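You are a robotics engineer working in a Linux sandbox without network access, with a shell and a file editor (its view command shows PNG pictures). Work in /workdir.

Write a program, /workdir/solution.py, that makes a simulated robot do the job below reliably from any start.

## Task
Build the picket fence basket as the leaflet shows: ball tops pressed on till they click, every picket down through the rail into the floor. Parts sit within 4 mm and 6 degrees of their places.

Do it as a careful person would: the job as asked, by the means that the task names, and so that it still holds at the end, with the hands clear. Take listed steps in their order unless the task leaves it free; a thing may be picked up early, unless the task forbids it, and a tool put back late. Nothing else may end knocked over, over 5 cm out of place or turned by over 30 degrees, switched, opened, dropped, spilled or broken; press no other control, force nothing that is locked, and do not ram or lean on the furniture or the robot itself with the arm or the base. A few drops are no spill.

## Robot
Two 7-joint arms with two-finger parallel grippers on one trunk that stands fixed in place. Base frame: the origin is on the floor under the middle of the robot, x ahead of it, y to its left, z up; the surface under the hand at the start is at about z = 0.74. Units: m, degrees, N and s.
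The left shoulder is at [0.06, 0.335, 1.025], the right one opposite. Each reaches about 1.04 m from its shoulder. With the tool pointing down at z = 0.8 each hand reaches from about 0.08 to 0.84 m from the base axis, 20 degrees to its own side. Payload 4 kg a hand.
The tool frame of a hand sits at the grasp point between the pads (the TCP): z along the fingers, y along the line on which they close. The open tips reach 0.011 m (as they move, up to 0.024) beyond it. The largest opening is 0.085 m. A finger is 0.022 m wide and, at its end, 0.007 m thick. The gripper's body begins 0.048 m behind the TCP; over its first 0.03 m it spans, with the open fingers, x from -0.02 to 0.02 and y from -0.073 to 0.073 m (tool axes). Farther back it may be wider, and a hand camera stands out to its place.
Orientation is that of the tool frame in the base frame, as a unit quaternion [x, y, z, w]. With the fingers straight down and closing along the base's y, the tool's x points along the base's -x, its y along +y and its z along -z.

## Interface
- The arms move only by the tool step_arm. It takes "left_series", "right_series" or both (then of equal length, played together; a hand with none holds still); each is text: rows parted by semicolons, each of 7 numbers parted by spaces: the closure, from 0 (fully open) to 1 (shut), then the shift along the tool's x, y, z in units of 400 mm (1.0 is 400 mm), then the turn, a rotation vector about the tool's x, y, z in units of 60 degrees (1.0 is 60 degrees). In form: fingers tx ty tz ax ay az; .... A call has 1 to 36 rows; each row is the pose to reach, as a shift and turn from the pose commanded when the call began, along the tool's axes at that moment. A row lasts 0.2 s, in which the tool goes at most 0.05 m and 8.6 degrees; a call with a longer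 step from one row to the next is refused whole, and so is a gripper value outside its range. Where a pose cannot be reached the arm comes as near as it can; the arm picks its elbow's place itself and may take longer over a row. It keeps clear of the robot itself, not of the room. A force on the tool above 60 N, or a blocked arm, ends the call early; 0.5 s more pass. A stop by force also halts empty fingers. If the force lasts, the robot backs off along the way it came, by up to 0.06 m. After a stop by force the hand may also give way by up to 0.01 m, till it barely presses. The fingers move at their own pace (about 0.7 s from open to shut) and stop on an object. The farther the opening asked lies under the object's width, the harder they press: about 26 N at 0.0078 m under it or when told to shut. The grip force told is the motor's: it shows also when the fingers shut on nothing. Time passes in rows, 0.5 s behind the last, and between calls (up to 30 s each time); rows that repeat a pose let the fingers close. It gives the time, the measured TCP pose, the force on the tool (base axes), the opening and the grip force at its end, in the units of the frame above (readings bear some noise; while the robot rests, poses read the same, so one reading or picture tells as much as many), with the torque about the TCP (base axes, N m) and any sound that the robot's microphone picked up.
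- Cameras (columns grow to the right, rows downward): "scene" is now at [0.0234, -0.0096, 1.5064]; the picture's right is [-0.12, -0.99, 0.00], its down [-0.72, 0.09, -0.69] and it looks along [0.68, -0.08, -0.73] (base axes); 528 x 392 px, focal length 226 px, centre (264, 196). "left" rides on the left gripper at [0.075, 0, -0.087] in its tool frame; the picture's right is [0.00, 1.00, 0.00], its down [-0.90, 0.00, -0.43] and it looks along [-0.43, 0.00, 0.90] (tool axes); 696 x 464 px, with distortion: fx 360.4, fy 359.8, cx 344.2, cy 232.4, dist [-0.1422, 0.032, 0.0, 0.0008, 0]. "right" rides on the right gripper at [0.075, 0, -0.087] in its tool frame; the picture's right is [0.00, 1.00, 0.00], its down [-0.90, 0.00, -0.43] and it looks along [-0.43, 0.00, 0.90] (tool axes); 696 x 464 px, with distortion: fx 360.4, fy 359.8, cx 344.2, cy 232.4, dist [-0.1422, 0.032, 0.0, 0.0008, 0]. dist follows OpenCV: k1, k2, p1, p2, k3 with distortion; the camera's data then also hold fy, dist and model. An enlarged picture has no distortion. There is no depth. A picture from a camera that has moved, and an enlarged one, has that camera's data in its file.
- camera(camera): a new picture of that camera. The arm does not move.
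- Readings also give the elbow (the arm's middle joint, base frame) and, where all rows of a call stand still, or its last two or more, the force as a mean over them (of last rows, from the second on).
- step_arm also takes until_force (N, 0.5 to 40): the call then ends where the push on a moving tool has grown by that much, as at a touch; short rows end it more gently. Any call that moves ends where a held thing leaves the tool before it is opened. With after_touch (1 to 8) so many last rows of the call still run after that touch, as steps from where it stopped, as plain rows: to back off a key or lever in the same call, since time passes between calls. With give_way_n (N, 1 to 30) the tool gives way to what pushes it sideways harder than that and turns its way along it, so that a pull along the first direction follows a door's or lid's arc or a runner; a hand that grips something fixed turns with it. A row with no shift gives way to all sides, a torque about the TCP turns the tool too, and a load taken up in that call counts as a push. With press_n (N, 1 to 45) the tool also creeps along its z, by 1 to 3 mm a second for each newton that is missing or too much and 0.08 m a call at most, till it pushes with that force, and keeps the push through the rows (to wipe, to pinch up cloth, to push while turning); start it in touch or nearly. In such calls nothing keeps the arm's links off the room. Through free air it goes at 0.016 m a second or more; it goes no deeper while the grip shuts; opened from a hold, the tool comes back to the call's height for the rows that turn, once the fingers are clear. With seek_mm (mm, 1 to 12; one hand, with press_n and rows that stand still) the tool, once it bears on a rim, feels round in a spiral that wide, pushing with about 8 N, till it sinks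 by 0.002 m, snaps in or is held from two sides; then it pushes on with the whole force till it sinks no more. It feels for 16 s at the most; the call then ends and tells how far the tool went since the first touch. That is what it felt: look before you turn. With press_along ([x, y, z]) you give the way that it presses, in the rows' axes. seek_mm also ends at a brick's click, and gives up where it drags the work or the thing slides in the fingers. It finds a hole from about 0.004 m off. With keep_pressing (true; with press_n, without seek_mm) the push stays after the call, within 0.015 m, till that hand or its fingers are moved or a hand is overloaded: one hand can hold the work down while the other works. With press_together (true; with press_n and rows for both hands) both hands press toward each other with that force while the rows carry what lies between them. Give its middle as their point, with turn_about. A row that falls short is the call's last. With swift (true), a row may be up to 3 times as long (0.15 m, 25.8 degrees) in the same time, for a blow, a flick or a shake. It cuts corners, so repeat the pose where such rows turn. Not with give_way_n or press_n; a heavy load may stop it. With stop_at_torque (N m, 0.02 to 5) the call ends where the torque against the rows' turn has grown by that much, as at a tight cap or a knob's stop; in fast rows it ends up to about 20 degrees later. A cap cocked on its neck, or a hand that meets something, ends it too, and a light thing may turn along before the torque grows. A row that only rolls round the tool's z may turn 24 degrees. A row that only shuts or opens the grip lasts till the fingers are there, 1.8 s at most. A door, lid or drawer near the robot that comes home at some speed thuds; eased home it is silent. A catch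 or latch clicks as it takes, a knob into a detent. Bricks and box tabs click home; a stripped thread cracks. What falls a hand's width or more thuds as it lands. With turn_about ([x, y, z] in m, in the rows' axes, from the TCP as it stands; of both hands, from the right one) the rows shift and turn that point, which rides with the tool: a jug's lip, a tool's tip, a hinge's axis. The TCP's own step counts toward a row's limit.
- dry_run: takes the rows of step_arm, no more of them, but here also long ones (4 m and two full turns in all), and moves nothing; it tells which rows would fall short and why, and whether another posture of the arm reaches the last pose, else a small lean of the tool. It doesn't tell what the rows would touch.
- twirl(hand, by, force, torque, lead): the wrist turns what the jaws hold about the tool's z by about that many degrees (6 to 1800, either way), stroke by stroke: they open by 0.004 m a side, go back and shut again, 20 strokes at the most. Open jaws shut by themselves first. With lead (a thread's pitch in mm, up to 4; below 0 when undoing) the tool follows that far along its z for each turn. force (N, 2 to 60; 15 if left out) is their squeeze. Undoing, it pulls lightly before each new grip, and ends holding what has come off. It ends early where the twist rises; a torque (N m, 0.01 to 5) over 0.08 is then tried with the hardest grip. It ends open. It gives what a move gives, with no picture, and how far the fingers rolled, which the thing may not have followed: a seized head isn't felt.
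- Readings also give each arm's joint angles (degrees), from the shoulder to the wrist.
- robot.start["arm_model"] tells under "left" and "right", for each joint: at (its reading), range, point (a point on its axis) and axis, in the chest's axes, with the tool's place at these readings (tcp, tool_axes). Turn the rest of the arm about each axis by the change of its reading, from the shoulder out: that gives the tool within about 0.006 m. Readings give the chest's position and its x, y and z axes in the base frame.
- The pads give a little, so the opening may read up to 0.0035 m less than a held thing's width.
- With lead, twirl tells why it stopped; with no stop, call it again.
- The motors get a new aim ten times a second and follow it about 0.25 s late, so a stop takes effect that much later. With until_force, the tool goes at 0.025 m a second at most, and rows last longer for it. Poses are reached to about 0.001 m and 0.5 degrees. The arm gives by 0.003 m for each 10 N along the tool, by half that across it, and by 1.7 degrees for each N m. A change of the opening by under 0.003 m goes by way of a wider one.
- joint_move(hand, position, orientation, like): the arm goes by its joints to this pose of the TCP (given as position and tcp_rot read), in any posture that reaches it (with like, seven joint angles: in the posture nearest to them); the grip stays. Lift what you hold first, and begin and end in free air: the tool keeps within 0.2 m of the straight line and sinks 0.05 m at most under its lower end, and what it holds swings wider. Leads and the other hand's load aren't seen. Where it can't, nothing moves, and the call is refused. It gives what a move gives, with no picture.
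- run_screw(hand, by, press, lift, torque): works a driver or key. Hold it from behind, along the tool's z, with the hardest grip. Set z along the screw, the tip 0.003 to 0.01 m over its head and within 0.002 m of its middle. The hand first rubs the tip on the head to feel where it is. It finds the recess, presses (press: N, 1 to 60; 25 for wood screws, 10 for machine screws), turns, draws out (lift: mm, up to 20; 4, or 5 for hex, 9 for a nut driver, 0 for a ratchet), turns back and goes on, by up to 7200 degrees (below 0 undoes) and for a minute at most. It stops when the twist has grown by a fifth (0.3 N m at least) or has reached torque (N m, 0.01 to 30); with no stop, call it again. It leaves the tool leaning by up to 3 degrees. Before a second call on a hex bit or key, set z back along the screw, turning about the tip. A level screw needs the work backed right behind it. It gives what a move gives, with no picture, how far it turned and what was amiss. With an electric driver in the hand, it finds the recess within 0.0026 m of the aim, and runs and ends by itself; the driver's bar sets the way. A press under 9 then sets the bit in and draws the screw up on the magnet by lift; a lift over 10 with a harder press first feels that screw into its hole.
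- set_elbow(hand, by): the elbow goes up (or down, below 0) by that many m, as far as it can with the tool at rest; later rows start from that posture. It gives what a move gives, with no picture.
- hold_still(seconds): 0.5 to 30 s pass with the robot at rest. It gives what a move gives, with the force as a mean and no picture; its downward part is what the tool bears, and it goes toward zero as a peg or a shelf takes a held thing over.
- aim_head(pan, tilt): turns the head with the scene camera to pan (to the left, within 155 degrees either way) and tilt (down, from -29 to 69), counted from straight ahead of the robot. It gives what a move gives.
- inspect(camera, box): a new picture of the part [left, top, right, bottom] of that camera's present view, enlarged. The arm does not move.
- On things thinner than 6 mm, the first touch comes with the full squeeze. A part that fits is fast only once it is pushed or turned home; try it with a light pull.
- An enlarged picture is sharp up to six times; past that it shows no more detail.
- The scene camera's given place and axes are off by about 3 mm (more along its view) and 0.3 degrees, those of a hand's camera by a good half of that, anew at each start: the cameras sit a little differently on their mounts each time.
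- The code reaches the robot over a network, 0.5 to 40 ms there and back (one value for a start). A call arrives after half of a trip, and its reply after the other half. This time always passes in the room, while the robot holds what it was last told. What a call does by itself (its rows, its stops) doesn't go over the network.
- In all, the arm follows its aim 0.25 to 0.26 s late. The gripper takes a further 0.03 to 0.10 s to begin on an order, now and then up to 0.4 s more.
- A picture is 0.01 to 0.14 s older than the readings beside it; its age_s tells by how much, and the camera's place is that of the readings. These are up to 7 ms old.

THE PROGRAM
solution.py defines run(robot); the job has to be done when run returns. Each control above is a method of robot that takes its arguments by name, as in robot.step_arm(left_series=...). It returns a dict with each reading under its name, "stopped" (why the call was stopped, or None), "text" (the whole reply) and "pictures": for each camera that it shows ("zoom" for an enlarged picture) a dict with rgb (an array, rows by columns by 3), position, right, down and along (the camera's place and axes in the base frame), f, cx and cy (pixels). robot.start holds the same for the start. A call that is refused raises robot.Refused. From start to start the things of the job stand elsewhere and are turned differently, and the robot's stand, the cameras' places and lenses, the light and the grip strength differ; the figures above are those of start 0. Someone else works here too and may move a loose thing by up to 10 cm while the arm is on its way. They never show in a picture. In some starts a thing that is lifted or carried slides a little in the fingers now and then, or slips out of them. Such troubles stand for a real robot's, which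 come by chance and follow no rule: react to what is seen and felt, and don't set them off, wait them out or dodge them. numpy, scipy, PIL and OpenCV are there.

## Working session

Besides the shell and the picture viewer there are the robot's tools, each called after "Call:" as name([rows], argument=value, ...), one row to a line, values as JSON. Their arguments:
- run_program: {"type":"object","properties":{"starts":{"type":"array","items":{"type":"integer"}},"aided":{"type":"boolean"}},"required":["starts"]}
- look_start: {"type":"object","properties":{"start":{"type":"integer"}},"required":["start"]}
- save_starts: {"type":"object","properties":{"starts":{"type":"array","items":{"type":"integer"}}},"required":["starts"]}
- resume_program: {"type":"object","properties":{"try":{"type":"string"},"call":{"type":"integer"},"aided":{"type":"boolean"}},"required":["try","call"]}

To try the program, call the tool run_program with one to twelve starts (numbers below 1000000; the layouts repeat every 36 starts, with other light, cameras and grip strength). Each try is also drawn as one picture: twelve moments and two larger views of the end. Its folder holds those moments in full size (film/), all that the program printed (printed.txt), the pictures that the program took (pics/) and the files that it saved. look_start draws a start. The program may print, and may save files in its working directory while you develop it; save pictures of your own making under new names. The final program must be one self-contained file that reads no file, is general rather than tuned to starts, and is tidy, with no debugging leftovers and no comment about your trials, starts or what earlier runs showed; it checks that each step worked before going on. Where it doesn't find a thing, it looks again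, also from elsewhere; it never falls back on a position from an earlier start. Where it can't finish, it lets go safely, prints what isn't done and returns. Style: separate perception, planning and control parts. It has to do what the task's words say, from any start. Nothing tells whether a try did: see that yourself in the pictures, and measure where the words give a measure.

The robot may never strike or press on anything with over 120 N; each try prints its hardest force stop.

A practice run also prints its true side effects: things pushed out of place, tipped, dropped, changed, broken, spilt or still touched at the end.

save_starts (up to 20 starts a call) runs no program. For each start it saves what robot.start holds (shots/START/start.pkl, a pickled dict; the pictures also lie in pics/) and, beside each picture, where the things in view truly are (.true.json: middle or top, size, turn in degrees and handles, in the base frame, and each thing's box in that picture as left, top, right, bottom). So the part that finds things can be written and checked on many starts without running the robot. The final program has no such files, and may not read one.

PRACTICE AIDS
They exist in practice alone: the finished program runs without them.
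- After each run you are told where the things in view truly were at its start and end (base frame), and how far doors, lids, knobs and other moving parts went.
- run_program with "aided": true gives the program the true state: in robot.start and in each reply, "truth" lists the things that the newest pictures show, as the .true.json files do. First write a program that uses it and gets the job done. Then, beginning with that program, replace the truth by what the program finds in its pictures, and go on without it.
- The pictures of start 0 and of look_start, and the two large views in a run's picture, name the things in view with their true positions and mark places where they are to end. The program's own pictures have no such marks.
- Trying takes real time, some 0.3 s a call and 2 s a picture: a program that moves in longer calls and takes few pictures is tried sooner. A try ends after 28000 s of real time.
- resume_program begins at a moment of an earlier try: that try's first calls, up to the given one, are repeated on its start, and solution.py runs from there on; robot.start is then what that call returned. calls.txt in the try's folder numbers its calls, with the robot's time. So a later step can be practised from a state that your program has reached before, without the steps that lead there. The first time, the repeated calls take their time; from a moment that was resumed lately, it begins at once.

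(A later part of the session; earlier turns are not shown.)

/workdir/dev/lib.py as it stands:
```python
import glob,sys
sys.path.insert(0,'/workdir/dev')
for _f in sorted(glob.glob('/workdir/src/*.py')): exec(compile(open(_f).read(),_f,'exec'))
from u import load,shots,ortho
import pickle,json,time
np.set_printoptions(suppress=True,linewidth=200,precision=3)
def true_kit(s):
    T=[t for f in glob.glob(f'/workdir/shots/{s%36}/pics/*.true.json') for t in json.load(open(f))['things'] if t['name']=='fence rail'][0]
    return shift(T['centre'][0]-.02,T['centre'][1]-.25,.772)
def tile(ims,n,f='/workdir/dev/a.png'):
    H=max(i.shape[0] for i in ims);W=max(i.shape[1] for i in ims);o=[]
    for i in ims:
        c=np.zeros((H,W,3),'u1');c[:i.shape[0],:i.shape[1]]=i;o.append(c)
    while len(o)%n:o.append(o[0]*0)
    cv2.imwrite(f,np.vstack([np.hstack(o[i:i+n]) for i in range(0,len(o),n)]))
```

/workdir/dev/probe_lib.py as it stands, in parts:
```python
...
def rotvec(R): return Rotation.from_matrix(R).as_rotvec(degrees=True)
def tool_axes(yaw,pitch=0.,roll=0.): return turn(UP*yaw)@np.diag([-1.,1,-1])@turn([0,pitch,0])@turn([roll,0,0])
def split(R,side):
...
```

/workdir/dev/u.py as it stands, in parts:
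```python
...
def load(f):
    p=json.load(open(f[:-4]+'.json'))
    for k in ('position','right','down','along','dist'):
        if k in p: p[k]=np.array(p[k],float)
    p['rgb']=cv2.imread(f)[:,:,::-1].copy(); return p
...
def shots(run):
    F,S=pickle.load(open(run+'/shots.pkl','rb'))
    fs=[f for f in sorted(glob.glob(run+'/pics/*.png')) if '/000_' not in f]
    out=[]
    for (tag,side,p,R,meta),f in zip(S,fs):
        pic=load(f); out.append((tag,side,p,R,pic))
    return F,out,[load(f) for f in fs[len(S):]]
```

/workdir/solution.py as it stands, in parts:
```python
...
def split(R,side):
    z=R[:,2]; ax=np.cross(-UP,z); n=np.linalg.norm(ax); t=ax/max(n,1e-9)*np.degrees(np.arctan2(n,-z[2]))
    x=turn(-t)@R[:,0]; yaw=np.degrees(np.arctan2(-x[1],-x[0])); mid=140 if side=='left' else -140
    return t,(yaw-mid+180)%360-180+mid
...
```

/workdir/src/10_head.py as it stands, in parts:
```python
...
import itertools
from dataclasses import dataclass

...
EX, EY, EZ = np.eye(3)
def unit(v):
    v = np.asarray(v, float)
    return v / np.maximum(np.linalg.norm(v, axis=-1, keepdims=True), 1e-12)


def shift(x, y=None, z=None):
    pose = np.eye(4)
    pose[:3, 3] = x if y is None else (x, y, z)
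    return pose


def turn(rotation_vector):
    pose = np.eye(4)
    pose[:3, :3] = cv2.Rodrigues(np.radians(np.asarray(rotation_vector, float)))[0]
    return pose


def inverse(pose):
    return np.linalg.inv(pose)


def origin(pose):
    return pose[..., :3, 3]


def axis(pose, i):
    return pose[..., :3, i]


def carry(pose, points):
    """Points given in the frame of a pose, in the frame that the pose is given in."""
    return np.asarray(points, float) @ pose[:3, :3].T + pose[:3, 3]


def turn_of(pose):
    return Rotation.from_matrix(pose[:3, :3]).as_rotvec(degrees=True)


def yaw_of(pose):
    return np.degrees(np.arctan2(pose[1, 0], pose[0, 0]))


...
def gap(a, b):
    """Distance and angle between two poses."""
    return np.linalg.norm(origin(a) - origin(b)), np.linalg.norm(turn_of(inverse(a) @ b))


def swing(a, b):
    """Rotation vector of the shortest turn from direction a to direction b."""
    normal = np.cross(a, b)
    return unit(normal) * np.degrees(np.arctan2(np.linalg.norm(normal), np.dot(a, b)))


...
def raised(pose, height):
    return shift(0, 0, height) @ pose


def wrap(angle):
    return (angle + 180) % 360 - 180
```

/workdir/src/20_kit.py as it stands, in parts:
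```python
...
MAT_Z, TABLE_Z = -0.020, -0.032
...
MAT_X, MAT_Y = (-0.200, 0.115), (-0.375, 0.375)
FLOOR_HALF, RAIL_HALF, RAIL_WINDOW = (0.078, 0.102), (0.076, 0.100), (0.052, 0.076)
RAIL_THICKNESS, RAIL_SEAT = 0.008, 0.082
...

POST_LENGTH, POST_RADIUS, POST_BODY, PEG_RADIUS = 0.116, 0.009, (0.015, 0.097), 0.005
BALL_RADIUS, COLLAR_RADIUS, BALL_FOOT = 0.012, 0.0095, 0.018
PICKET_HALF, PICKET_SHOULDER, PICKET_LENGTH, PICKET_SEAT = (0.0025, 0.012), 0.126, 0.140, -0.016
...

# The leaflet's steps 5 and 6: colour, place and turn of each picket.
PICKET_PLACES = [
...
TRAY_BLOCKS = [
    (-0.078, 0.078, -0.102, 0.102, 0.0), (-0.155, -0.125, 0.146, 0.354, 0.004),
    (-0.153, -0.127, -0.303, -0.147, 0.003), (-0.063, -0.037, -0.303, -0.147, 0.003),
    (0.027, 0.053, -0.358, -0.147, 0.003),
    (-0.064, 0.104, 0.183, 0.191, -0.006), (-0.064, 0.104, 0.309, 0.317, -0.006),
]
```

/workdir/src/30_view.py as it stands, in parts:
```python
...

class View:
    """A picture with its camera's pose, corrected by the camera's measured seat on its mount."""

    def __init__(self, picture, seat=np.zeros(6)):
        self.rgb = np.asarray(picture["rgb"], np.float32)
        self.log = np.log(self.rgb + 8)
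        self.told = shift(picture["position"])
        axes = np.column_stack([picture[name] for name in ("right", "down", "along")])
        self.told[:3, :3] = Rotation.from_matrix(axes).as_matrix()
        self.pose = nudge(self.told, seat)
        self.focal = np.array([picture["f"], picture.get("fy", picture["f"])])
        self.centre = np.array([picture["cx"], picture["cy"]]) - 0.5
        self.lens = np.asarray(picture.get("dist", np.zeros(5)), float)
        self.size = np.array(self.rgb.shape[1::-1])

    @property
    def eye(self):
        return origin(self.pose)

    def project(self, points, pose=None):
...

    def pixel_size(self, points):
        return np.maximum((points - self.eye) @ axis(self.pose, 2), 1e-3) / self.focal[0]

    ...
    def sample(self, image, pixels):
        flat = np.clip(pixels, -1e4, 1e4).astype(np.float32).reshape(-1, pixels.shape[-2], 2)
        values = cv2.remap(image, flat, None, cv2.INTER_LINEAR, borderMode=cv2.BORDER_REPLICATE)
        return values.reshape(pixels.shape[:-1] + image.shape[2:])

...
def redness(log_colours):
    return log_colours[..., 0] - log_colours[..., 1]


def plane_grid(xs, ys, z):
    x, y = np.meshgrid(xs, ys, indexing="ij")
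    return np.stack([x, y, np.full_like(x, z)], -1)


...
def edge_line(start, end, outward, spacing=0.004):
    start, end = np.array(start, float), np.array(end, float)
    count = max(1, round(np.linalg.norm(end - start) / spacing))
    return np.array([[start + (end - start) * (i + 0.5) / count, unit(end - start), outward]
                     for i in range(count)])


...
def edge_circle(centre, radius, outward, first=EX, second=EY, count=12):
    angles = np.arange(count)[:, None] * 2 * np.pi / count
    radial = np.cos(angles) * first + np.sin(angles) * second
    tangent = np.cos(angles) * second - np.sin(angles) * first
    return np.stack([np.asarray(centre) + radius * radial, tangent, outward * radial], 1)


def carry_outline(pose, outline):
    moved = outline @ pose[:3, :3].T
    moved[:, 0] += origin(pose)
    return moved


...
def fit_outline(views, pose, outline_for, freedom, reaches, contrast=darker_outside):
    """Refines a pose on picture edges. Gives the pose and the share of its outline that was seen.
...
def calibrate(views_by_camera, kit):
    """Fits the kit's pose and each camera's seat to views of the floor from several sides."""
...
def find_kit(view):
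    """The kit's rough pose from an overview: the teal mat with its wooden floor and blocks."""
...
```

View /workdir/dev/a.png

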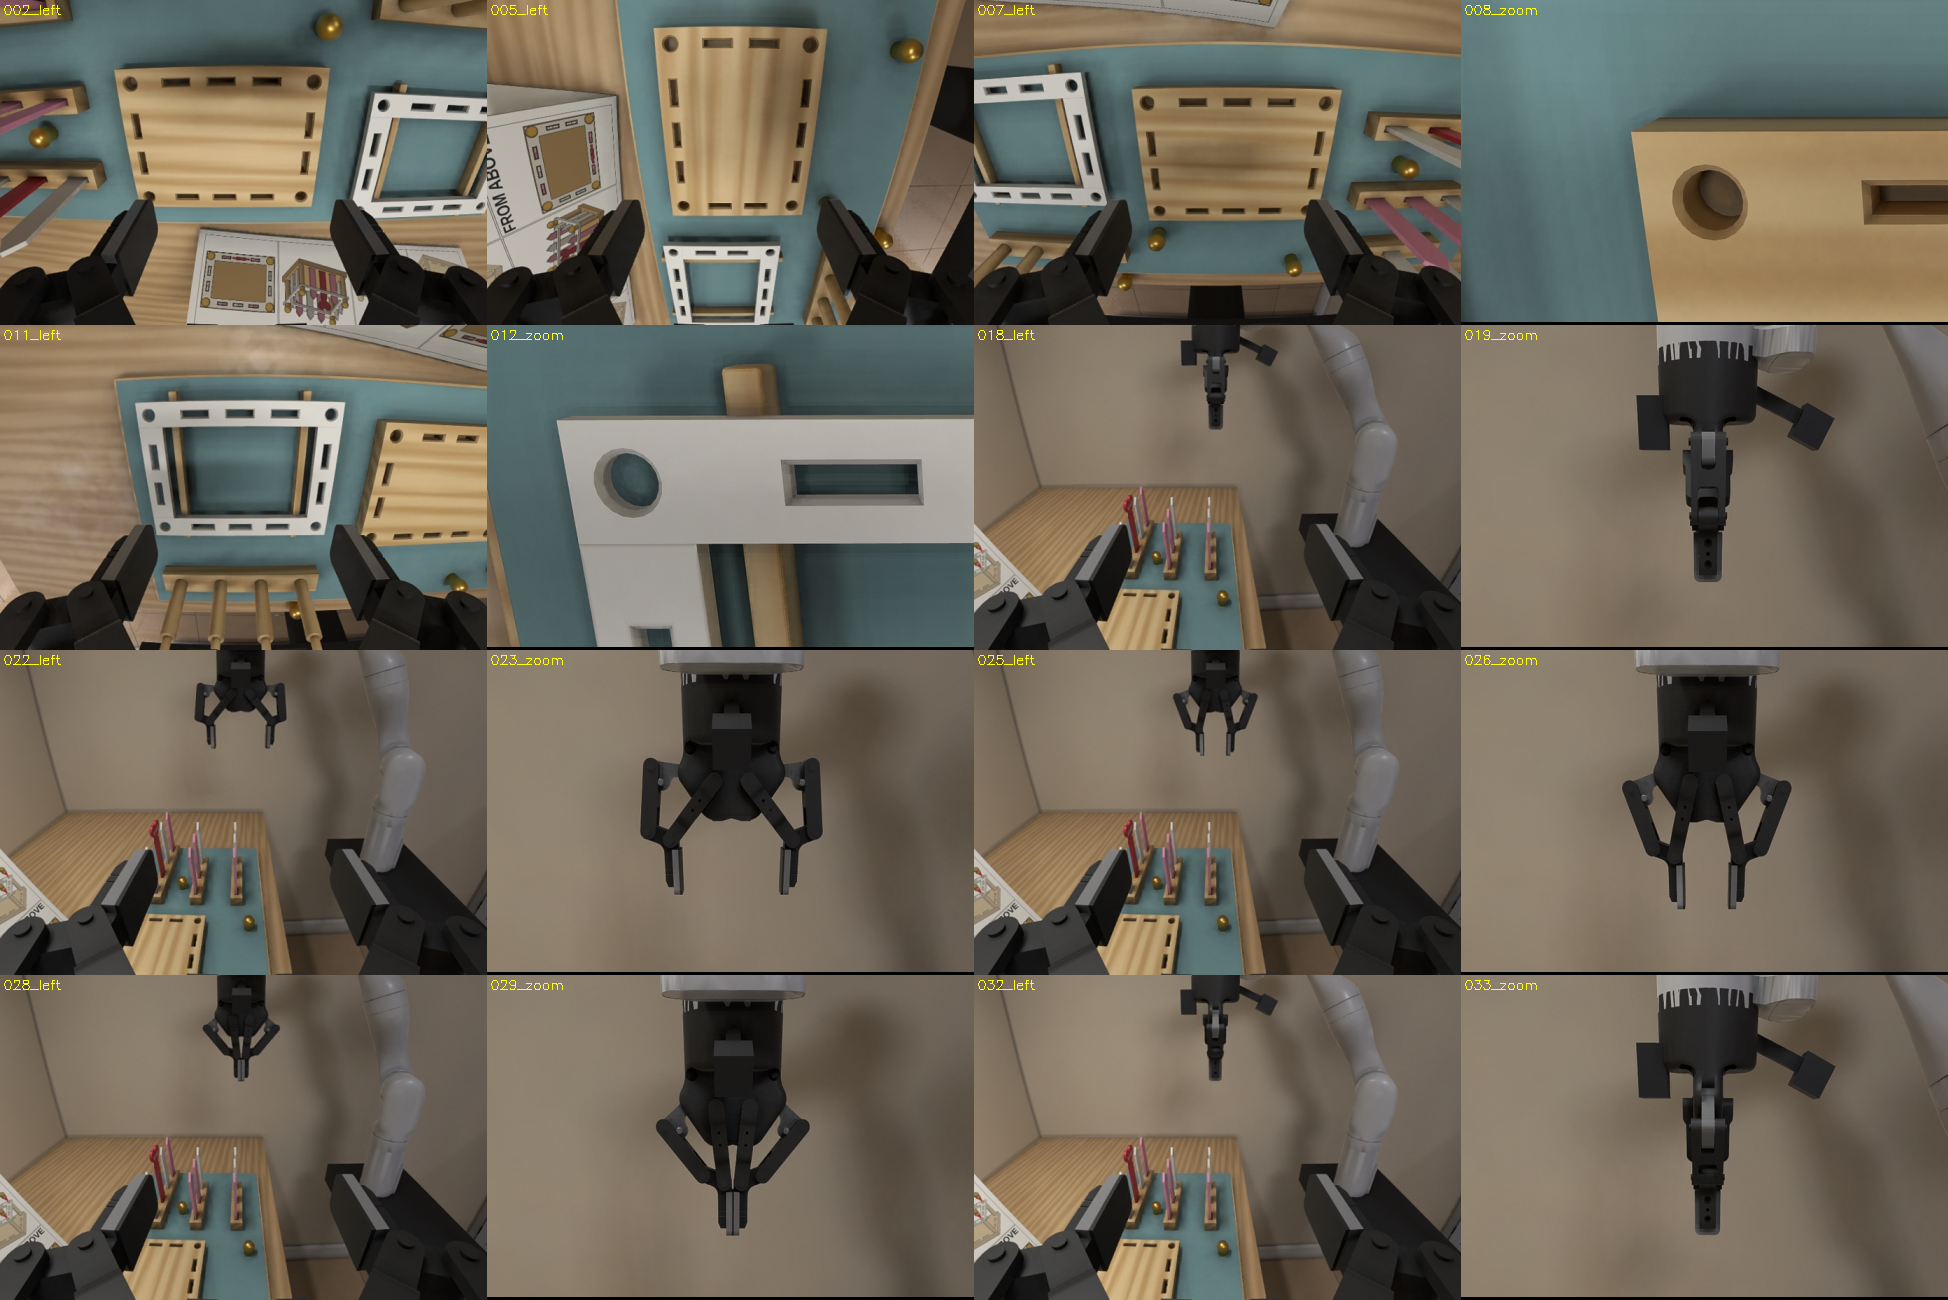

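```bash
cd /workdir && python - <<'E'
import re
s=open('src/20_kit.py').read()
a=s.index('POST_LENGTH'); b=s.index("# The leaflet's steps")
s=s[:a]+'''POST_SEAT, PICKET_SEAT, BALL_SEAT = -0.015, -0.016, 0.108
BALL_RADIUS, COLLAR_RADIUS, BALL_FOOT, BALL_LYING_TILT = 0.012, 0.0095, 0.018, 82
LEAFLET_HALF, LEAFLET_HEIGHT, LEAFLET_LEAN = 0.210, 0.297, 30


@dataclass(frozen=True)
class Shape:
    """A part as its half width at each height. Parts with no thickness are round."""
    name: str
    profile: tuple
    thickness: float = 0.0

    @property
    def foot(self):
        return self.profile[0][0]

    @property
    def top(self):
        return self.profile[-1][0]


POST = Shape("post", ((0, 0.006), (0.015, 0.006), (0.015, 0.009), (0.097, 0.009),
                      (0.097, 0.005), (0.116, 0.005)))
BALL = Shape("ball top", ((-BALL_FOOT, COLLAR_RADIUS), (-0.0073, COLLAR_RADIUS), (-0.004, 0.0113),
                          (0, BALL_RADIUS), (0.005, 0.0109), (0.009, 0.008), (BALL_RADIUS, 0.002)))
PICKET = Shape("picket", ((0, 0.012), (0.126, 0.012), (0.140, 0)), 0.005)
HEART = Shape("heart picket", ((0, 0.012), (0.130, 0.012), (0.146, 0.024), (0.158, 0.025),
                               (0.167, 0.015)), 0.006)
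RAIL = Shape("rail", ((0, RAIL_HALF[1]), (RAIL_THICKNESS, RAIL_HALF[1])), 2 * RAIL_HALF[0])

'''+s[b:]
open('src/20_kit.py','w').write(s)
E
cat > src/50_plan.py <<'E'
# ----------------------------------------------------------------------------------------------
# Planning
# ----------------------------------------------------------------------------------------------

SIDES = {"left": 1, "right": -1}
FINGERS_DOWN = np.diag([-1.0, 1, -1, 1])
CAMERA_PLACE = np.array([0.075, 0, -0.087])
FULL_OPENING, FINGERTIP = 0.085, 0.024
ROW_SHIFT, ROW_TURN = 0.045, 7.5


def tool_axes(yaw, pitch=0.0):
    """At yaw 0 the hand's camera is on the robot's side; a positive pitch lifts it."""
    return turn(yaw * EZ) @ FINGERS_DOWN @ turn(pitch * EY)


class Arm:
    """The arm as a ball shoulder, an elbow and a ball wrist, with the elbow up and outward."""

    SWIVEL = 30

    def __init__(self, side, model, chest):
        self.side, self.sign = side, SIDES[side]
        points, self.limits = np.array(model["point"]), np.array(model["range"])
        self.shoulder = carry(chest, points[1])
        chain = [points[1], points[3], points[5], model["tcp"]]
        self.upper, self.fore, self.hand = np.linalg.norm(np.diff(chain, axis=0), axis=1)
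        straightened, senses = np.eye(3), []
        for joint_axis, reading in zip(np.array(model["axis"]), model["at"]):
            senses.append(np.sign(np.sum(straightened @ joint_axis)))
            straightened = straightened @ turn(-reading * joint_axis)[:3, :3]
        self.senses = np.array(senses)
        self.straight_tool = straightened @ np.array(model["tool_axes"]).T

    def elbow_circle(self, poses):
        """The line from shoulder to wrist: its length, its way, and up and outward across it."""
        line = origin(poses) - self.hand * axis(poses, 2) - self.shoulder
        along = unit(line)
        across = unit(np.cross(EZ, along))
        return np.linalg.norm(line, axis=-1, keepdims=True), along, np.cross(along, across), self.sign * across

    def swivel(self, pose, elbow):
        _, _, up, outward = self.elbow_circle(pose)
        return np.degrees(np.arctan2((elbow - self.shoulder) @ outward, (elbow - self.shoulder) @ up))

    def joints(self, poses):
        length, along, up, outward = self.elbow_circle(poses)
        cosine = np.clip((self.upper ** 2 + length ** 2 - self.fore ** 2) / (2 * self.upper * length),
                         -0.99999, 0.99999)
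        swivel = np.radians(self.SWIVEL)
        upper = cosine * along + np.sqrt(1 - cosine ** 2) * (np.cos(swivel) * up + np.sin(swivel) * outward)
        fore = unit(length * along - self.upper * upper)
        hinge = unit(np.cross(upper, fore))

        def link_frame(link):
            return np.stack([np.cross(hinge, link), hinge, link], -1)

        def ball_joint(m):
            return [np.arctan2(m[..., 1, 2], m[..., 0, 2]), np.arccos(np.clip(m[..., 2, 2], -1, 1)),
                    np.arctan2(m[..., 2, 1], -m[..., 2, 0])]

        wrist = np.swapaxes(link_frame(fore), -1, -2) @ poses[..., :3, :3] @ self.straight_tool.T
        bend = np.arccos(np.clip(np.sum(upper * fore, -1), -1, 1))
        return np.degrees(np.stack([*ball_joint(link_frame(upper)), bend, *ball_joint(wrist)], -1)) * self.senses

    def strain(self, poses):
        """0 for an easy pose, more near the joints' ends or a straight joint, infinite out of reach."""
        joints = self.joints(poses)
        room = np.minimum(joints - self.limits[:, 0], self.limits[:, 1] - joints)
        room[..., 5] = np.minimum(room[..., 5], np.abs(joints[..., 5]))
        least, easy = np.array([[30, 10, 30, 14, 30, 5, 22], [60, 30, 60, 36, 60, 20, 70]])
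        strain = 3 * np.sum(np.maximum((easy - room) / (easy - least), 0) ** 2, -1)
        return np.where(np.all(room >= least, -1), strain, np.inf)


def spread(start, end, spacing):
    distance = np.linalg.norm(np.subtract(end, start))
    return np.linspace(start, end, int(np.ceil(distance / spacing)) + 1)


def box_points(low, high, spacing):
    ticks, faces = [spread(a, b, spacing) for a, b in zip(low, high)], []
    for i in range(3):
        face = ticks[:i] + [ticks[i][[0, -1]]] + ticks[i + 1:]
        faces.append(np.stack(np.meshgrid(*face), -1).reshape(-1, 3))
    return np.concatenate(faces)


@cache
def shape_points(shape, spacing):
    """Points on a part's surface, in its frame."""
    if shape is RAIL:
        points = box_points((-RAIL_HALF[0], -RAIL_HALF[1], 0), (*RAIL_HALF, RAIL_THICKNESS), spacing)
        return points[np.any(np.abs(points[:, :2]) >= RAIL_WINDOW, 1)]
    corners = [(shape.foot, 0), *shape.profile, (shape.top, 0)]
    sections = np.concatenate([spread(a, b, spacing) for a, b in itertools.pairwise(corners)])
    half = shape.thickness / 2
    return np.concatenate([
        box_points((-half, -width, z), (half, width, z), spacing) if half
        else edge_circle(z * EZ, width, 1, count=int(2 * np.pi * width / spacing) + 1)[:, 0]
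        for z, width in sections])


@cache
def hand_points(opening, spacing=0.0035):
    """Points on the hand's surface, in the tool frame."""
    inner = opening / 2
    finger = [(FINGERTIP, 0.011, inner + 0.007), (0.018, 0.011, inner + 0.013), (-0.012, 0.011, inner + 0.014),
              (-0.018, 0.015, inner + 0.031), (-0.030, 0.019, inner + 0.035), (-0.066, 0.019, 0.067)]
    sections = np.concatenate([spread(a, b, spacing) for a, b in itertools.pairwise(finger)])
    finger = np.concatenate([spread((*a, z), (*b, z), spacing) for z, x, y in sections
                             for a, b in itertools.pairwise([(x, inner), (x, y), (-x, y), (-x, inner), (x, inner)])])
    lens = shift(CAMERA_PLACE) @ turn(-25.5 * EY)
    return np.concatenate([
        finger, finger * (1, -1, 1),
        box_points((-0.019, -0.040, -0.048), (0.019, 0.040, -0.048), spacing),
        box_points((-0.055, -0.020, -0.083), (-0.030, 0.020, -0.083), spacing),
        box_points((-0.055, -0.020, -0.125), (-0.055, 0.020, -0.083), spacing * 2),
        box_points((0.035, -0.046, -0.165), (0.080, 0.046, -0.138), spacing * 2),
        shape_points(Shape("wrist", ((-0.200, 0.046), (-0.160, 0.046), (-0.160, 0.038), (-0.100, 0.038))), spacing * 2),
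        edge_circle(-0.100 * EZ, 0.038, 1, count=72)[:, 0],
        carry(lens, box_points((-0.013, -0.013, -0.026), (0.013, 0.013, 0), spacing)),
        carry(lens, box_points((-0.050, -0.006, -0.008), (-0.013, 0.006, -0.008), spacing)),
    ])


def leaflet_face(leaflet):
    """The printed face's frame: on its lower edge, z up the page, x into the card."""
    return leaflet @ turn(LEAFLET_LEAN * EY)


class Relief:
    """The heights of all that stands on the table, also grown by each of several margins."""

    CELL, CORNER, CELLS = 0.001, np.array([-0.45, -0.70]), np.array([1050, 1400])
    MARGINS = (0.001, 0.002, 0.004, 0.007, 0.011, 0.020)

    def __init__(self, kit, leaflet, parts):
        self.kit = kit
        self.heights = np.full(self.CELLS, TABLE_Z, np.float32)
        for x0, x1, y0, y1, top in [(*MAT_X, *MAT_Y, MAT_Z)] + TRAY_BLOCKS:
            (i0, i1), (j0, j1) = self.cells(np.array([(x0, y0), (x1, y1)]))
            self.heights[i0:i1 + 1, j0:j1 + 1] = top
        clouds = [carry(pose, shape_points(shape, 0.7 * self.CELL)) for shape, pose in parts]
        if leaflet is not None:
            ridge = carry(turn(LEAFLET_LEAN * EY), LEAFLET_HEIGHT * EZ)
            slopes = np.concatenate([spread(0 * EX, ridge, self.CELL), spread(ridge, 1.7 * ridge[0] * EX, self.CELL)])
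            across = spread(-LEAFLET_HALF * EY, LEAFLET_HALF * EY, 0.7 * self.CELL)
            clouds.append(carry(leaflet, (slopes[:, None] + across).reshape(-1, 3)))
        for cloud in clouds:
            local = carry(inverse(kit), cloud)
            np.maximum.at(self.heights, self.cells(local), local[:, 2].astype(np.float32))
        self.grown, grown = [], self.heights
        for before, margin in itertools.pairwise((0,) + self.MARGINS):
            size = 2 * round((margin - before) / self.CELL) + 1
            grown = cv2.dilate(grown, cv2.getStructuringElement(cv2.MORPH_ELLIPSE, (size, size)))
            self.grown.append(grown + margin / 2)

    def cells(self, local):
        index = np.clip(np.rint((local[..., :2] - self.CORNER) / self.CELL), 0, self.CELLS - 1).astype(int)
        return index[..., 0], index[..., 1]

    def height_at(self, point):
        return origin(self.kit)[2] + self.heights[self.cells(carry(inverse(self.kit), point))]

    def clearance(self, pose, points):
        """The widest margin with which a body can come straight down to this pose; 0 if it can't."""
        local = carry(inverse(self.kit) @ pose, points)
        for margin, grown in zip(self.MARGINS[::-1], self.grown[::-1]):
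            local = local[local[:, 2] < grown[self.cells(local)]]
            if not len(local):
                return margin
        return 0.0

    def lift(self, pose, points):
        """How far over this pose a body is free to move sideways."""
        local = carry(inverse(self.kit) @ pose, points)
        return np.max(self.grown[-1][self.cells(local)] - local[:, 2]) + 0.008

    def hover(self, pose, points):
        return raised(pose, max(self.lift(pose, points), 0))


def straight_path(start, end, step=ROW_SHIFT, twist_like=0.0):
    """Poses a row apart, from after start to end. The lean and the twist change evenly."""
    leans = [swing(-EZ, axis(pose, 2)) for pose in (start, end)]
    yaws = [yaw_of(turn(-lean) @ pose @ FINGERS_DOWN) for lean, pose in zip(leans, (start, end))]
    twist = wrap(yaws[1] - yaws[0] - twist_like) + twist_like
    way, lean = origin(end) - origin(start), leans[1] - leans[0]
    count = max(1, int(np.ceil(max(np.linalg.norm(way) / step, np.hypot(np.linalg.norm(lean), twist) / ROW_TURN))))
    while True:
        path = [shift(origin(start) + way * a) @ turn(leans[0] + lean * a) @ tool_axes(yaws[0] + twist * a)
                for a in np.linspace(0, 1, count + 1)]
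        if all(gap(a, b)[1] <= ROW_TURN + 0.5 for a, b in itertools.pairwise(path)):
            return path[1:]
        count += 1


def crossing_path(arm, relief, start, end, points):
    """A path up from start and over all obstacles to a pose at or above end; None if out of reach."""
    rolls = arm.joints(np.array([start, end]))[:, 6]
    line = [start] + straight_path(start, end, 0.012, twist_like=arm.sign * (rolls[0] - rolls[1]))
    needs = np.array([origin(pose)[2] + relief.lift(pose, points) for pose in line])
    needs[[0, -1]] = np.maximum(needs[[0, -1]], (origin(start)[2], origin(end)[2]))
    heights = needs.copy()
    for i, j in itertools.combinations(range(len(line)), 2):
        heights[i:j + 1] = np.maximum(heights[i:j + 1], np.linspace(needs[i], needs[j], j - i + 1))
    arch = [raised(pose, height - origin(pose)[2]) for pose, height in zip(line, heights)]
    if np.isinf(arm.strain(np.array(arch[1:]), )).any():
        return None
    path = straight_path(start, arch[0], 0.03) + arch[:1] if heights[0] > origin(start)[2] else [start]
    for pose, following in itertools.pairwise(arch[1:]):
        distance, angle = gap(path[-1], following)
        if distance > ROW_SHIFT or angle > ROW_TURN:
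            path += straight_path(path[-1], pose)
    return path + straight_path(path[-1], arch[-1])


def viewing_pose(target, yaw, pitch, distance, off_axis=12):
    """A tool pose whose camera sees the target clear of the fingers, this far off the tool's z."""
    return (shift(target) @ tool_axes(yaw, pitch)
            @ shift(-CAMERA_PLACE - distance * axis(turn(-off_axis * EY), 2)))


E
sed -i 's/^from dataclasses import dataclass/from dataclasses import dataclass\nfrom functools import cache/' src/10_head.py
cat runs/005_start0/calls.txt | cut -c1-150 | sed -n 12,34p; tail -20 runs/005_start0/printed.txt | cut -c1-200
```

```text
12 17.3 s step_arm
13 18.6 s step_arm
14 20.6 s step_arm
15 20.6 s camera
16 20.6 s inspect
17 24.4 s step_arm
18 24.4 s camera
19 24.5 s inspect
20 26.0 s step_arm
21 26.0 s camera
22 26.1 s inspect
23 28.0 s step_arm
24 28.1 s camera
25 28.1 s inspect
26 31.8 s step_arm
27 31.9 s camera
28 31.9 s inspect
```

```bash
cd /workdir && python - <<'E'
s=open('src/30_view.py').read()
s=s.replace('''class View:
    """A picture with its camera's pose, corrected by the camera's measured seat on its mount."""

    def __init__(self, picture, seat=np.zeros(6)):
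        self.rgb = np.asarray(picture["rgb"], np.float32)
        self.log = np.log(self.rgb + 8)
        self.told = shift(picture["position"])
''','''class View:
    """A picture with its camera's pose, corrected for the camera's seat, colour cast and offset."""

    def __init__(self, picture, seat=np.zeros(6), gain=1.0, offset=0.0):
        self.rgb = (np.asarray(picture["rgb"]) * gain).astype(np.float32)
        self.log = np.log(self.rgb + 8)
        self.told = shift(np.asarray(picture["position"]) - offset)
''')
s=s.replace('''    def pixel_size(''','''    def rays(self, pixels):
        bent = (np.asarray(pixels, float) - self.centre) / self.focal
        flat = cv2.undistortPoints(bent.reshape(-1, 1, 2), np.eye(3), self.lens).reshape(bent.shape)
        return unit(np.concatenate([flat, np.ones_like(flat[..., :1])], -1)) @ self.pose[:3, :3].T

    def on_level(self, pixels, z):
        rays = self.rays(pixels)
        return self.eye + rays * (z - self.eye[2]) / np.minimum(rays[..., 2:], -1e-3)

    def pixel_size(''')
open('src/30_view.py','w').write(s)
E
cat > src/40_find.py <<'E'
def colour_gain(view, kit):
    """The factors that give the basket's floor the colour of pine in even light."""
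    middle = plane_grid(np.linspace(-0.05, 0.05, 30), np.linspace(-0.07, 0.07, 30), 0)
    seen = view.sample(view.rgb, view.project(carry(kit, middle)))
    return np.array([190, 150, 98]) / np.maximum(np.median(seen, (0, 1)), 10)


def bluer_inside(slopes):
    return -slopes[..., 2]


def leaflet_outline(_eye=None):
    ridge = carry(turn(LEAFLET_LEAN * EY), LEAFLET_HEIGHT * EZ)
    side = LEAFLET_HALF * EY
    return np.concatenate([edge_line(a, b, outward, 0.03) for a, b, outward in (
        (-side, side, -unit(ridge)), (ridge - side, ridge + side, unit(ridge)),
        (side, ridge + side, EY), (-side, ridge - side, -EY))])


def find_leaflet(view, kit):
    """The pose of the standing leaflet's lower front edge, by its white margin; None if not seen."""
    outline = leaflet_outline()[::2]
    feet = carry(kit, plane_grid(np.arange(0.1, 0.42, 0.008), np.arange(-0.4, 0.45, 0.008), TABLE_Z))
    feet, blue, best = feet.reshape(-1, 1, 3), cv2.GaussianBlur(view.log[..., 2], (0, 0), 0.7), (0.12, None)
    for yaw in range(-36, 37, 3):
        points, _, outward = np.moveaxis(carry_outline(turn((yaw + yaw_of(kit)) * EZ), outline), 1, 0)
        inner, outer = (view.sample(blue, view.project(feet + points + step * outward)) for step in (-0.009, 0.009))
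        scores = np.clip(inner - outer, -0.3, 0.3).mean(1)
        if scores.max() > best[0]:
            best = scores.max(), shift(feet[np.argmax(scores), 0]) @ turn((yaw + yaw_of(kit)) * EZ)
    if best[1] is None:
        return None
    return fit_outline([view], best[1], leaflet_outline, [0.02, 0.02, 0, 0, 0, 5], (0.015, 0.008), bluer_inside)[0]


def goldness(log_colours):
    return log_colours[..., 1] - log_colours[..., 2] - 0.7 * np.abs(redness(log_colours) - 0.15)


def gold_patches(view):
    gold = goldness(cv2.GaussianBlur(view.log, (0, 0), 1)) > 0.5
    contours, _ = cv2.findContours(gold.astype(np.uint8), cv2.RETR_EXTERNAL, cv2.CHAIN_APPROX_NONE)
    return [contour[:, 0] for contour in contours if len(contour) > 8]


def spot_balls(view, kit, leaflet):
    """Rough places of gold things as large as a ball top, each with the share of a ball that shows."""
    page = None if leaflet is None else cv2.convexHull(
        view.project(carry(leaflet, leaflet_outline()[:, 0])).astype(np.float32))
    spots = []
    for patch in gold_patches(view):
        place = view.on_level(patch.mean(0), origin(kit)[2] - 0.008)
        rays, way = view.rays(patch), unit(place - view.eye)
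        across = unit(np.cross(way, axis(view.pose, 0)))
        rim = rays @ np.column_stack([across, np.cross(way, across)]) * np.linalg.norm(place - view.eye)
        share = cv2.contourArea((rim / BALL_RADIUS).astype(np.float32)) / np.pi
        printed = page is not None and cv2.pointPolygonTest(page, patch.mean(0), True) > 3
        nearby = np.all(np.abs(carry(inverse(kit), place)[:2]) < (0.36, 0.62))
        if nearby and not printed and 0.15 < share < 1.8:
            spots.append((place, share))
    return spots


E
cat > src/60_control.py <<'E'
# ----------------------------------------------------------------------------------------------
# Control
# ----------------------------------------------------------------------------------------------

class Camera:
    def __init__(self, robot, name, hand=None):
        self.robot, self.name, self.hand = robot, name, hand
        self.seat, self.gain, self.offset = np.zeros(6), np.ones(3), np.zeros(3)
        self.last = View(robot.start["pictures"][name])
        if hand:
            self.offset = self.last.eye - carry(hand.pose, CAMERA_PLACE)
            self.mount = inverse(hand.pose) @ self.last.told

    def develop(self, picture):
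        return View(picture, self.seat, self.gain, self.offset)

    def picture(self):
        self.last = self.develop(self.robot.camera(camera=self.name)["pictures"][self.name])
        return self.last

    def zoom(self, points, margin):
        """An enlarged picture of these points and a margin round them."""
        pose = self.hand.pose @ self.mount if self.hand else self.last.told
        around = np.reshape(points, (-1, 1, 3)) + margin * np.concatenate([pose[:3, :2].T, -pose[:3, :2].T])
        pixels, size = self.last.project(around.reshape(-1, 3), pose), self.last.size
        extent = size * np.clip(np.max(np.ptp(pixels, axis=0) / size), 1 / 6, 0.9)
        corner = np.clip((pixels.min(0) + pixels.max(0) - extent) / 2, 0, size - extent)
        box = [int(value) for value in (*corner, *(corner + extent))]
        return self.develop(self.robot.inspect(camera=self.name, box=box)["pictures"]["zoom"])


class Hand:
    """One arm with its gripper. aim is the pose last commanded, pose the one last measured."""

    def __init__(self, robot, side):
        self.robot, self.side = robot, side
        chest = shift(robot.start["chest position"])
        self.arm = Arm(side, robot.start["arm_model"][side], chest)
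        self.rest = shift(0.33, 0.43 * SIDES[side], 1.08) @ tool_axes(130 * SIDES[side])
        self.read(robot.start)
        self.aim, self.opening = self.pose, FULL_OPENING
        self.camera = Camera(robot, side, self)

    def read(self, reply):
        self.pose = shift(reply[f"{self.side}_position"])
        self.pose[:3, :3] = Rotation.from_quat(reply[f"{self.side}_tcp_rot"]).as_matrix()
        self.width, self.force = reply[f"{self.side}_grip_width"], np.array(reply[f"{self.side}_ft_force"])
        self.joints, self.elbow = np.array(reply[f"{self.side}_joint angles"]), np.array(reply[f"{self.side}_elbow"])
        self.stopped, self.report = reply["stopped"], reply["text"]

    def follow(self, path, **guards):
        """Goes along poses that lie a row apart. Tells whether it got to their end with no stop."""
        path = list(path)
        while path:
            rows, start = [], self.aim
            while path and len(rows) < 36 and gap(start, path[0])[1] < 160:
                self.aim = path.pop(0)
                step = inverse(start) @ self.aim
                rows.append([1 - self.opening / FULL_OPENING, *origin(step) / 0.4, *turn_of(step) / 60])
            series = "; ".join(" ".join(f"{value:.5f}" for value in row) for row in rows)
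            self.read(self.robot.step_arm(**{f"{self.side}_series": series}, **guards))
            distance, angle = gap(self.pose, self.aim)
            if self.stopped or distance > 0.004 or angle > 2:
                self.aim = self.pose
                return False
        return True

    def go(self, pose, step=ROW_SHIFT, settle=0, **guards):
        return self.follow(straight_path(self.aim, pose, step) + [pose] * settle, **guards)

    def set_opening(self, opening):
        self.opening = opening
        self.follow([self.aim])

    def unwind(self, pose):
        """Goes to a pose in free air by the joints, ending in the posture that the plans count on."""
        self.read(self.robot.joint_move(
            hand=self.side, position=origin(pose).tolist(), like=self.arm.joints(pose).tolist(),
            orientation=Rotation.from_matrix(pose[:3, :3]).as_quat().tolist()))
        self.aim = self.pose if self.stopped else pose


E
cat > dev/debug.py <<'E'


# ---- development wrapper ----
import builtins as _b, time as _t, pickle as _p, traceback as _tb
np.set_printoptions(suppress=True, linewidth=220, precision=4)
_log = open('log.txt', 'w')
def log(*a): _b.print(*a, file=_log, flush=True)
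def mm(v): return np.round(np.asarray(v) * 1000, 1)
_STD = ('time_s', 'left_', 'right_', 'chest', 'head', 'left joints', 'right joints')
class _Spy:
    def __init__(s, robot): s._r = robot; s.n = 0; s.truth = robot.start.get('truth'); s.last = robot.start; s.t0 = _t.time()
    def __getattr__(s, name):
        f = getattr(s._r, name)
        if name in ('start', 'Refused'): return f
        def call(**kw):
            try: r = f(**kw)
            except s._r.Refused as e:
                s.n += 1; log('  #%d REFUSED' % s.n, name, e); raise
            s.n += 1
            if 'truth' in r: s.truth = r['truth']
            side = kw.get('hand') or ('left' if 'left_series' in kw else 'right' if 'right_series' in kw else None)
            if side and side + '_position' in r:
                s.last = r
                rows = kw.get(side + '_series', '').count(';') + 1
                log('  #%d %.0fs/%.0fs %s %s%d' % (s.n, r['time_s'], _t.time() - s.t0, side[0], name[:1], rows), mm(r[side + '_position']), 'F', r[side + '_ft_force'], 'w%.1f' % (r[side + '_grip_width'] * 1000),
                    'q', np.round(r[side + '_joint angles']).astype(int), {k: v for k, v in kw.items() if k in ('until_force', 'press_n', 'seek_mm')} or '',
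                    ' | '.join(l[:150] for l in r['text'].split('\n') if not l.startswith(_STD)))
                for h in _HOOKS: h(side, r)
            elif name in ('camera', 'inspect'): log('  #%d' % s.n, name, kw)
            else: log('  #%d' % s.n, name, kw)
            return r
        return call
_HOOKS = []
def dump(name, *things):
    _p.dump(things, open('%03d_%s.pkl' % (SPY.n, name), 'wb'))
_run = run
def run(robot):
    global SPY
    SPY = _Spy(robot)
    try: _run(SPY)
    except Exception: log(_tb.format_exc()); _b.print(_tb.format_exc()[-600:])
def print(*a):
    log('PRINT', *a); _b.print(*a)
E
cat > dev/survey.py <<'E'
def run(robot):
    hands={s:Hand(robot,s) for s in SIDES}; scene=Camera(robot,'scene')
    for h in hands.values():
        if origin(h.pose)[2]<1.04: h.go(raised(h.aim,1.05-origin(h.pose)[2]))
        h.unwind(h.rest); log('model',h.arm.joints(h.rest).round(),h.arm.swivel(h.pose,h.elbow),mm(origin(h.pose)-origin(h.aim)),mm(h.camera.offset))
    robot.aim_head(pan=0,tilt=55); v=scene.picture(); kit=find_kit(v)
    scene.gain=colour_gain(v,kit); leaflet=find_leaflet(v,kit)
    parts=[(POST,kit@shift(p)) for p in POST_SOCKETS]+[(HEART,kit@shift(p)) for p in PICKET_SOCKETS]
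    relief=Relief(kit,leaflet,parts); pts=hand_points(FULL_OPENING)
    def travel(h,pose):
        path=crossing_path(h.arm,relief,h.aim,pose,pts)
        if path is None: log('NO PATH'); return False
        ok=h.follow(path+[path[-1]]*2); log('   swivel %.0f'%h.arm.swivel(h.pose,h.elbow),'model',h.arm.joints(h.pose).round(),'err',mm(origin(h.pose)-origin(path[-1])),'' if ok else 'SHORT'); return ok
    def look(h,target,dist,yaws,pitches,off=12):
        c=[(h.arm.strain(p)+.3*i+abs(q)/20,i,q,p) for i,y in enumerate(yaws) for q in pitches for p in [viewing_pose(target,y,q,dist,off)] if relief.lift(p,pts)<=0.01]
        if not c: return False
        c=min(c,key=lambda c:c[0])
        return np.isfinite(c[0]) and travel(h,c[3])
    views={'scene':[scene.zoom(carry(kit,[(x,y,0) for x,y in HOLES]),.03)]}; spots=[]; allv=[]
    for y in (-.33,0,.33): allv.append(scene.zoom(carry(kit,[(x,y+d,0) for x in (-.3,.25) for d in (-.19,.19)]),0))
    for s,h in hands.items():
        sg=SIDES[s]; views[s]=[]
        for i,yaw in enumerate((170,100,30)):
            look(h,origin(kit),.29,[sg*(yaw+d) for d in (0,15,-15,30,-30)],range(-30,31,10)); v=h.camera.picture(); views[s].append(v)
            if i==0:
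                kit,share=fit_outline([v],kit,floor_outline,[.02,.02,0,0,0,3],(.016,.008,.004,.002)); h.camera.gain=colour_gain(v,kit); log('share',share,h.camera.gain)
            else: allv.append(v)
        for x,y in ((-.095,.24),) if sg>0 else ((-.095,-.22),(-.005,-.22)):
            if look(h,carry(kit,(x,y,MAT_Z)),.33,[sg*90,-sg*90],range(-20,31,10),0): allv.append(h.camera.picture())
        travel(h,h.rest)
    kit,seats,used=calibrate(views,kit); log('kit',mm(origin(kit)),yaw_of(kit),used,seats)
    for c in [scene]+[h.camera for h in hands.values()]: c.seat=seats[c.name]
    leaflet=find_leaflet(scene.picture(),kit)
    scene.zoom(carry(leaflet,leaflet_outline()[:,0]),0)
    spots=sorted([s for v in allv for s in spot_balls(v,kit,leaflet)],key=lambda s:-min(s[1],1)); groups=[]
    for p,sh in spots:
        for g in groups:
            if np.linalg.norm(g[0][0]-p)<.022: g.append((p,sh)); break
        else: groups.append([(p,sh)])
    groups.sort(key=lambda g:-sum(s for p,s in g))
    for g in groups: log('group',mm(carry(inverse(kit),np.mean([p for p,s in g],0))),np.round([s for p,s in g],2))
    out=[]
    for s,h in hands.items():
        for g in groups[:4]:
            p=np.mean([p for p,s in g],0)
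            if (p[1]>0)!=(s=='left'): continue
            c=[(h.arm.strain(q)+abs(pt)/20+abs(off+pt)/8+gap(q,h.aim)[1]/200,q) for y in range(0,360,30) for pt in (-30,-15,0,15,30) for off in (0,12) for q in [viewing_pose(p,y,pt,.3,off)] if relief.lift(q,pts)<.01]
            travel(h,min(c,key=lambda c:c[0])[1]); v=h.camera.zoom(p,.035)
            T=[t for t in SPY.truth if 'ball' in t['name']]; log('ball',mm(p),[(t['centre'],t['tilt'],t['yaw']) for t in T]); out.append((SPY.n,s,p,T))
        travel(h,h.rest)
    dump('survey',kit,leaflet,{c.name:(c.seat,c.gain,c.offset) for c in [scene]+[h.camera for h in hands.values()]},out)
E
cat > dev/build.sh <<'E'
#!/bin/bash
# usage: build.sh [extra files...]
cd /workdir; cat src/*.py "$@" > solution.py; python -c "import ast;ast.parse(open('solution.py').read())" && wc -l solution.py
E
chmod +x dev/build.sh; dev/build.sh dev/survey.py dev/debug.py; python - <<'E'
exec(open('dev/lib.py').read())
for s in (0,9,12):
  st=pickle.load(open(f'shots/{s}/start.pkl','rb'))
  class R: start=st
  for side in SIDES:
    h=Hand(R,side); h.arm.SWIVEL=h.arm.swivel(h.pose,h.elbow); print(h.arm.SWIVEL,h.joints,h.arm.joints(h.pose).round(1),h.arm.senses,h.camera.offset*1000); h.arm.SWIVEL=30; print('  rest',h.arm.joints(h.rest),h.arm.strain(h.rest))
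ims=[]
for s in (1,4,7,8,12,15,20,29,30,31):
    F,S,rest=shots(f'runs/009_start{s}'); v=View(rest[0]); kit=find_kit(v); t=time.time(); L=find_leaflet(v,kit); print(s,origin(L),yaw_of(L),time.time()-t,colour_gain(v,kit))
t=time.time(); parts=[(POST,kit@shift(p)) for p in POST_SOCKETS]+[(HEART,kit@shift(p)) for p in PICKET_SOCKETS]
rel=Relief(kit,L,parts); print(time.time()-t);t=time.time(); rel=Relief(kit,L,parts); print(time.time()-t, len(hand_points(.04)))
t=time.time(); p=crossing_path(h.arm,rel,h.rest,viewing_pose(origin(kit),-30,-10,.29),hand_points(.085)); print(time.time()-t,len(p),origin(np.array(p)))
t=time.time(); [rel.clearance(kit@shift(0,0,.03)@tool_axes(0),hand_points(.04)) for i in range(100)]; print(time.time()-t)
E
```

```text
885 solution.py
11.099634791452429 [  5.3  17.3 -29.3  80.5   8.4  84.3 145.6] [  5.5  16.8 -30.   81.    8.3  84.5 144.8] [-1.  1.  1.  1.  1.  1.  1.] [ 0.6 -0.6 -0.4]
  rest [-107.133   19.293 -111.06   103.392   18.062   84.085   43.018] 0.0
43.57338128987373 [-36.9  33.6 -77.8  84.7  32.8  87.6 139.9] [-38.   32.8 -80.   85.6  32.3  88.4 138.8] [ 1.  1. -1.  1. -1.  1. -1.] [-0.2  0.2  0. ]
  rest [-105.562   19.26  -109.565  102.931   18.212   84.057   42.981] 0.0
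-23.685310994859428 [  27.6   22.9   56.4   94.8  -19.8   73.1 -147.4] [  26.8   23.8   54.7   94.   -20.1   72.7 -148.3] [-1.  1.  1.  1.  1.  1.  1.] [-0.5  0.9 -0.1]
  rest [-107.99    19.308 -111.728  103.609   17.992   84.087   43.184] 0.0
-0.22007772538667397 [ 43.2  15.6   1.   78.7  -0.3  85.7 137.8] [ 43.8  15.7   0.6  78.6  -0.2  85.7 136.8] [ 1.  1. -1.  1. -1.  1. -1.] [ 0.2 -0.4 -0.2]
  rest [-108.588   19.321 -112.08   103.714   17.949   84.089   43.409] 0.0
64.49804556922658 [132.2 -45.7  79.5  93.   45.   95.4 128.2] [ -46.9   44.6 -100.8   92.2   43.9   96.   127.5] [-1.  1.  1.  1.  1.  1.  1.] [-0.2  -0.55 -0.3 ]
  rest [-109.127   19.293 -111.14   103.418   18.042   84.077   44.929] 0.0
13.796969664565108 [  4.8  19.2 -33.2  77.6  10.4  86.2 142.8] [  4.9  18.7 -34.1  78.   10.3  86.4 141.7] [ 1.  1. -1.  1. -1.  1. -1.] [-0.1  0.3 -0.2]
  rest [-107.09    19.288 -111.079  103.386   18.043   84.083   42.949] 0.0
1 [0.724 0.332 0.74 ] 6.398892243527772 0.27225399017333984 [0.837 0.761 0.69 ]
4 [0.664 0.206 0.74 ] -11.518152362161825 0.24297118186950684 [0.979 0.882 0.77 ]
7 [0.742 0.194 0.74 ] 14.086916211473248 0.24338245391845703 [0.969 0.972 0.872]
8 [0.666 0.24  0.74 ] -14.546093433480824 0.2594292163848877 [1.186 1.077 0.979]
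12 [0.767 0.224 0.74 ] 13.634946586275229 0.2517092227935791 [0.852 0.859 0.848]
15 [0.728 0.104 0.74 ] 7.862990968628817 0.23798012733459473 [1.007 0.898 0.767]
20 [0.79  0.249 0.74 ] 2.5865705611696517 0.2505524158477783 [0.829 0.792 0.689]
29 [0.719 0.155 0.74 ] 15.651938390874484 0.24875783920288086 [0.767 0.696 0.597]
30 [0.819 0.332 0.74 ] -11.543634961065415 0.24033784866333008 [1.    0.892 0.783]
31 [0.713 0.167 0.74 ] -3.1949235802627847 0.24211668968200684 [1.02  1.025 0.994]
0.33957839012145996
0.2248244285583496 6130
0.025087356567382812 20 [[ 0.33  -0.43   1.08 ]
 [ 0.341 -0.41   1.074]
 [ 0.351 -0.39   1.068]
 [ 0.362 -0.369  1.062]
 [ 0.373 -0.349  1.056]
 [ 0.383 -0.329  1.05 ]
 [ 0.394 -0.309  1.044]
 [ 0.405 -0.289  1.038]
 [ 0.415 -0.268  1.032]
 [ 0.426 -0.248  1.026]
 [ 0.436 -0.228  1.02 ]
 [ 0.447 -0.208  1.014]
 [ 0.458 -0.188  1.007]
 [ 0.468 -0.168  1.001]
 [ 0.479 -0.147  0.995]
 [ 0.49  -0.127  0.989]
 [ 0.5   -0.107  0.983]
 [ 0.511 -0.087  0.977]
 [ 0.522 -0.067  0.971]
 [ 0.527 -0.057  0.968]]
0.02196335792541504
```

```bash
cd /workdir && sed -i 's/shift(0.33, 0.43 \* SIDES/shift(0.42, 0.45 * SIDES/' src/60_control.py && dev/build.sh dev/survey.py dev/debug.py
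```

```text
885 solution.py
```

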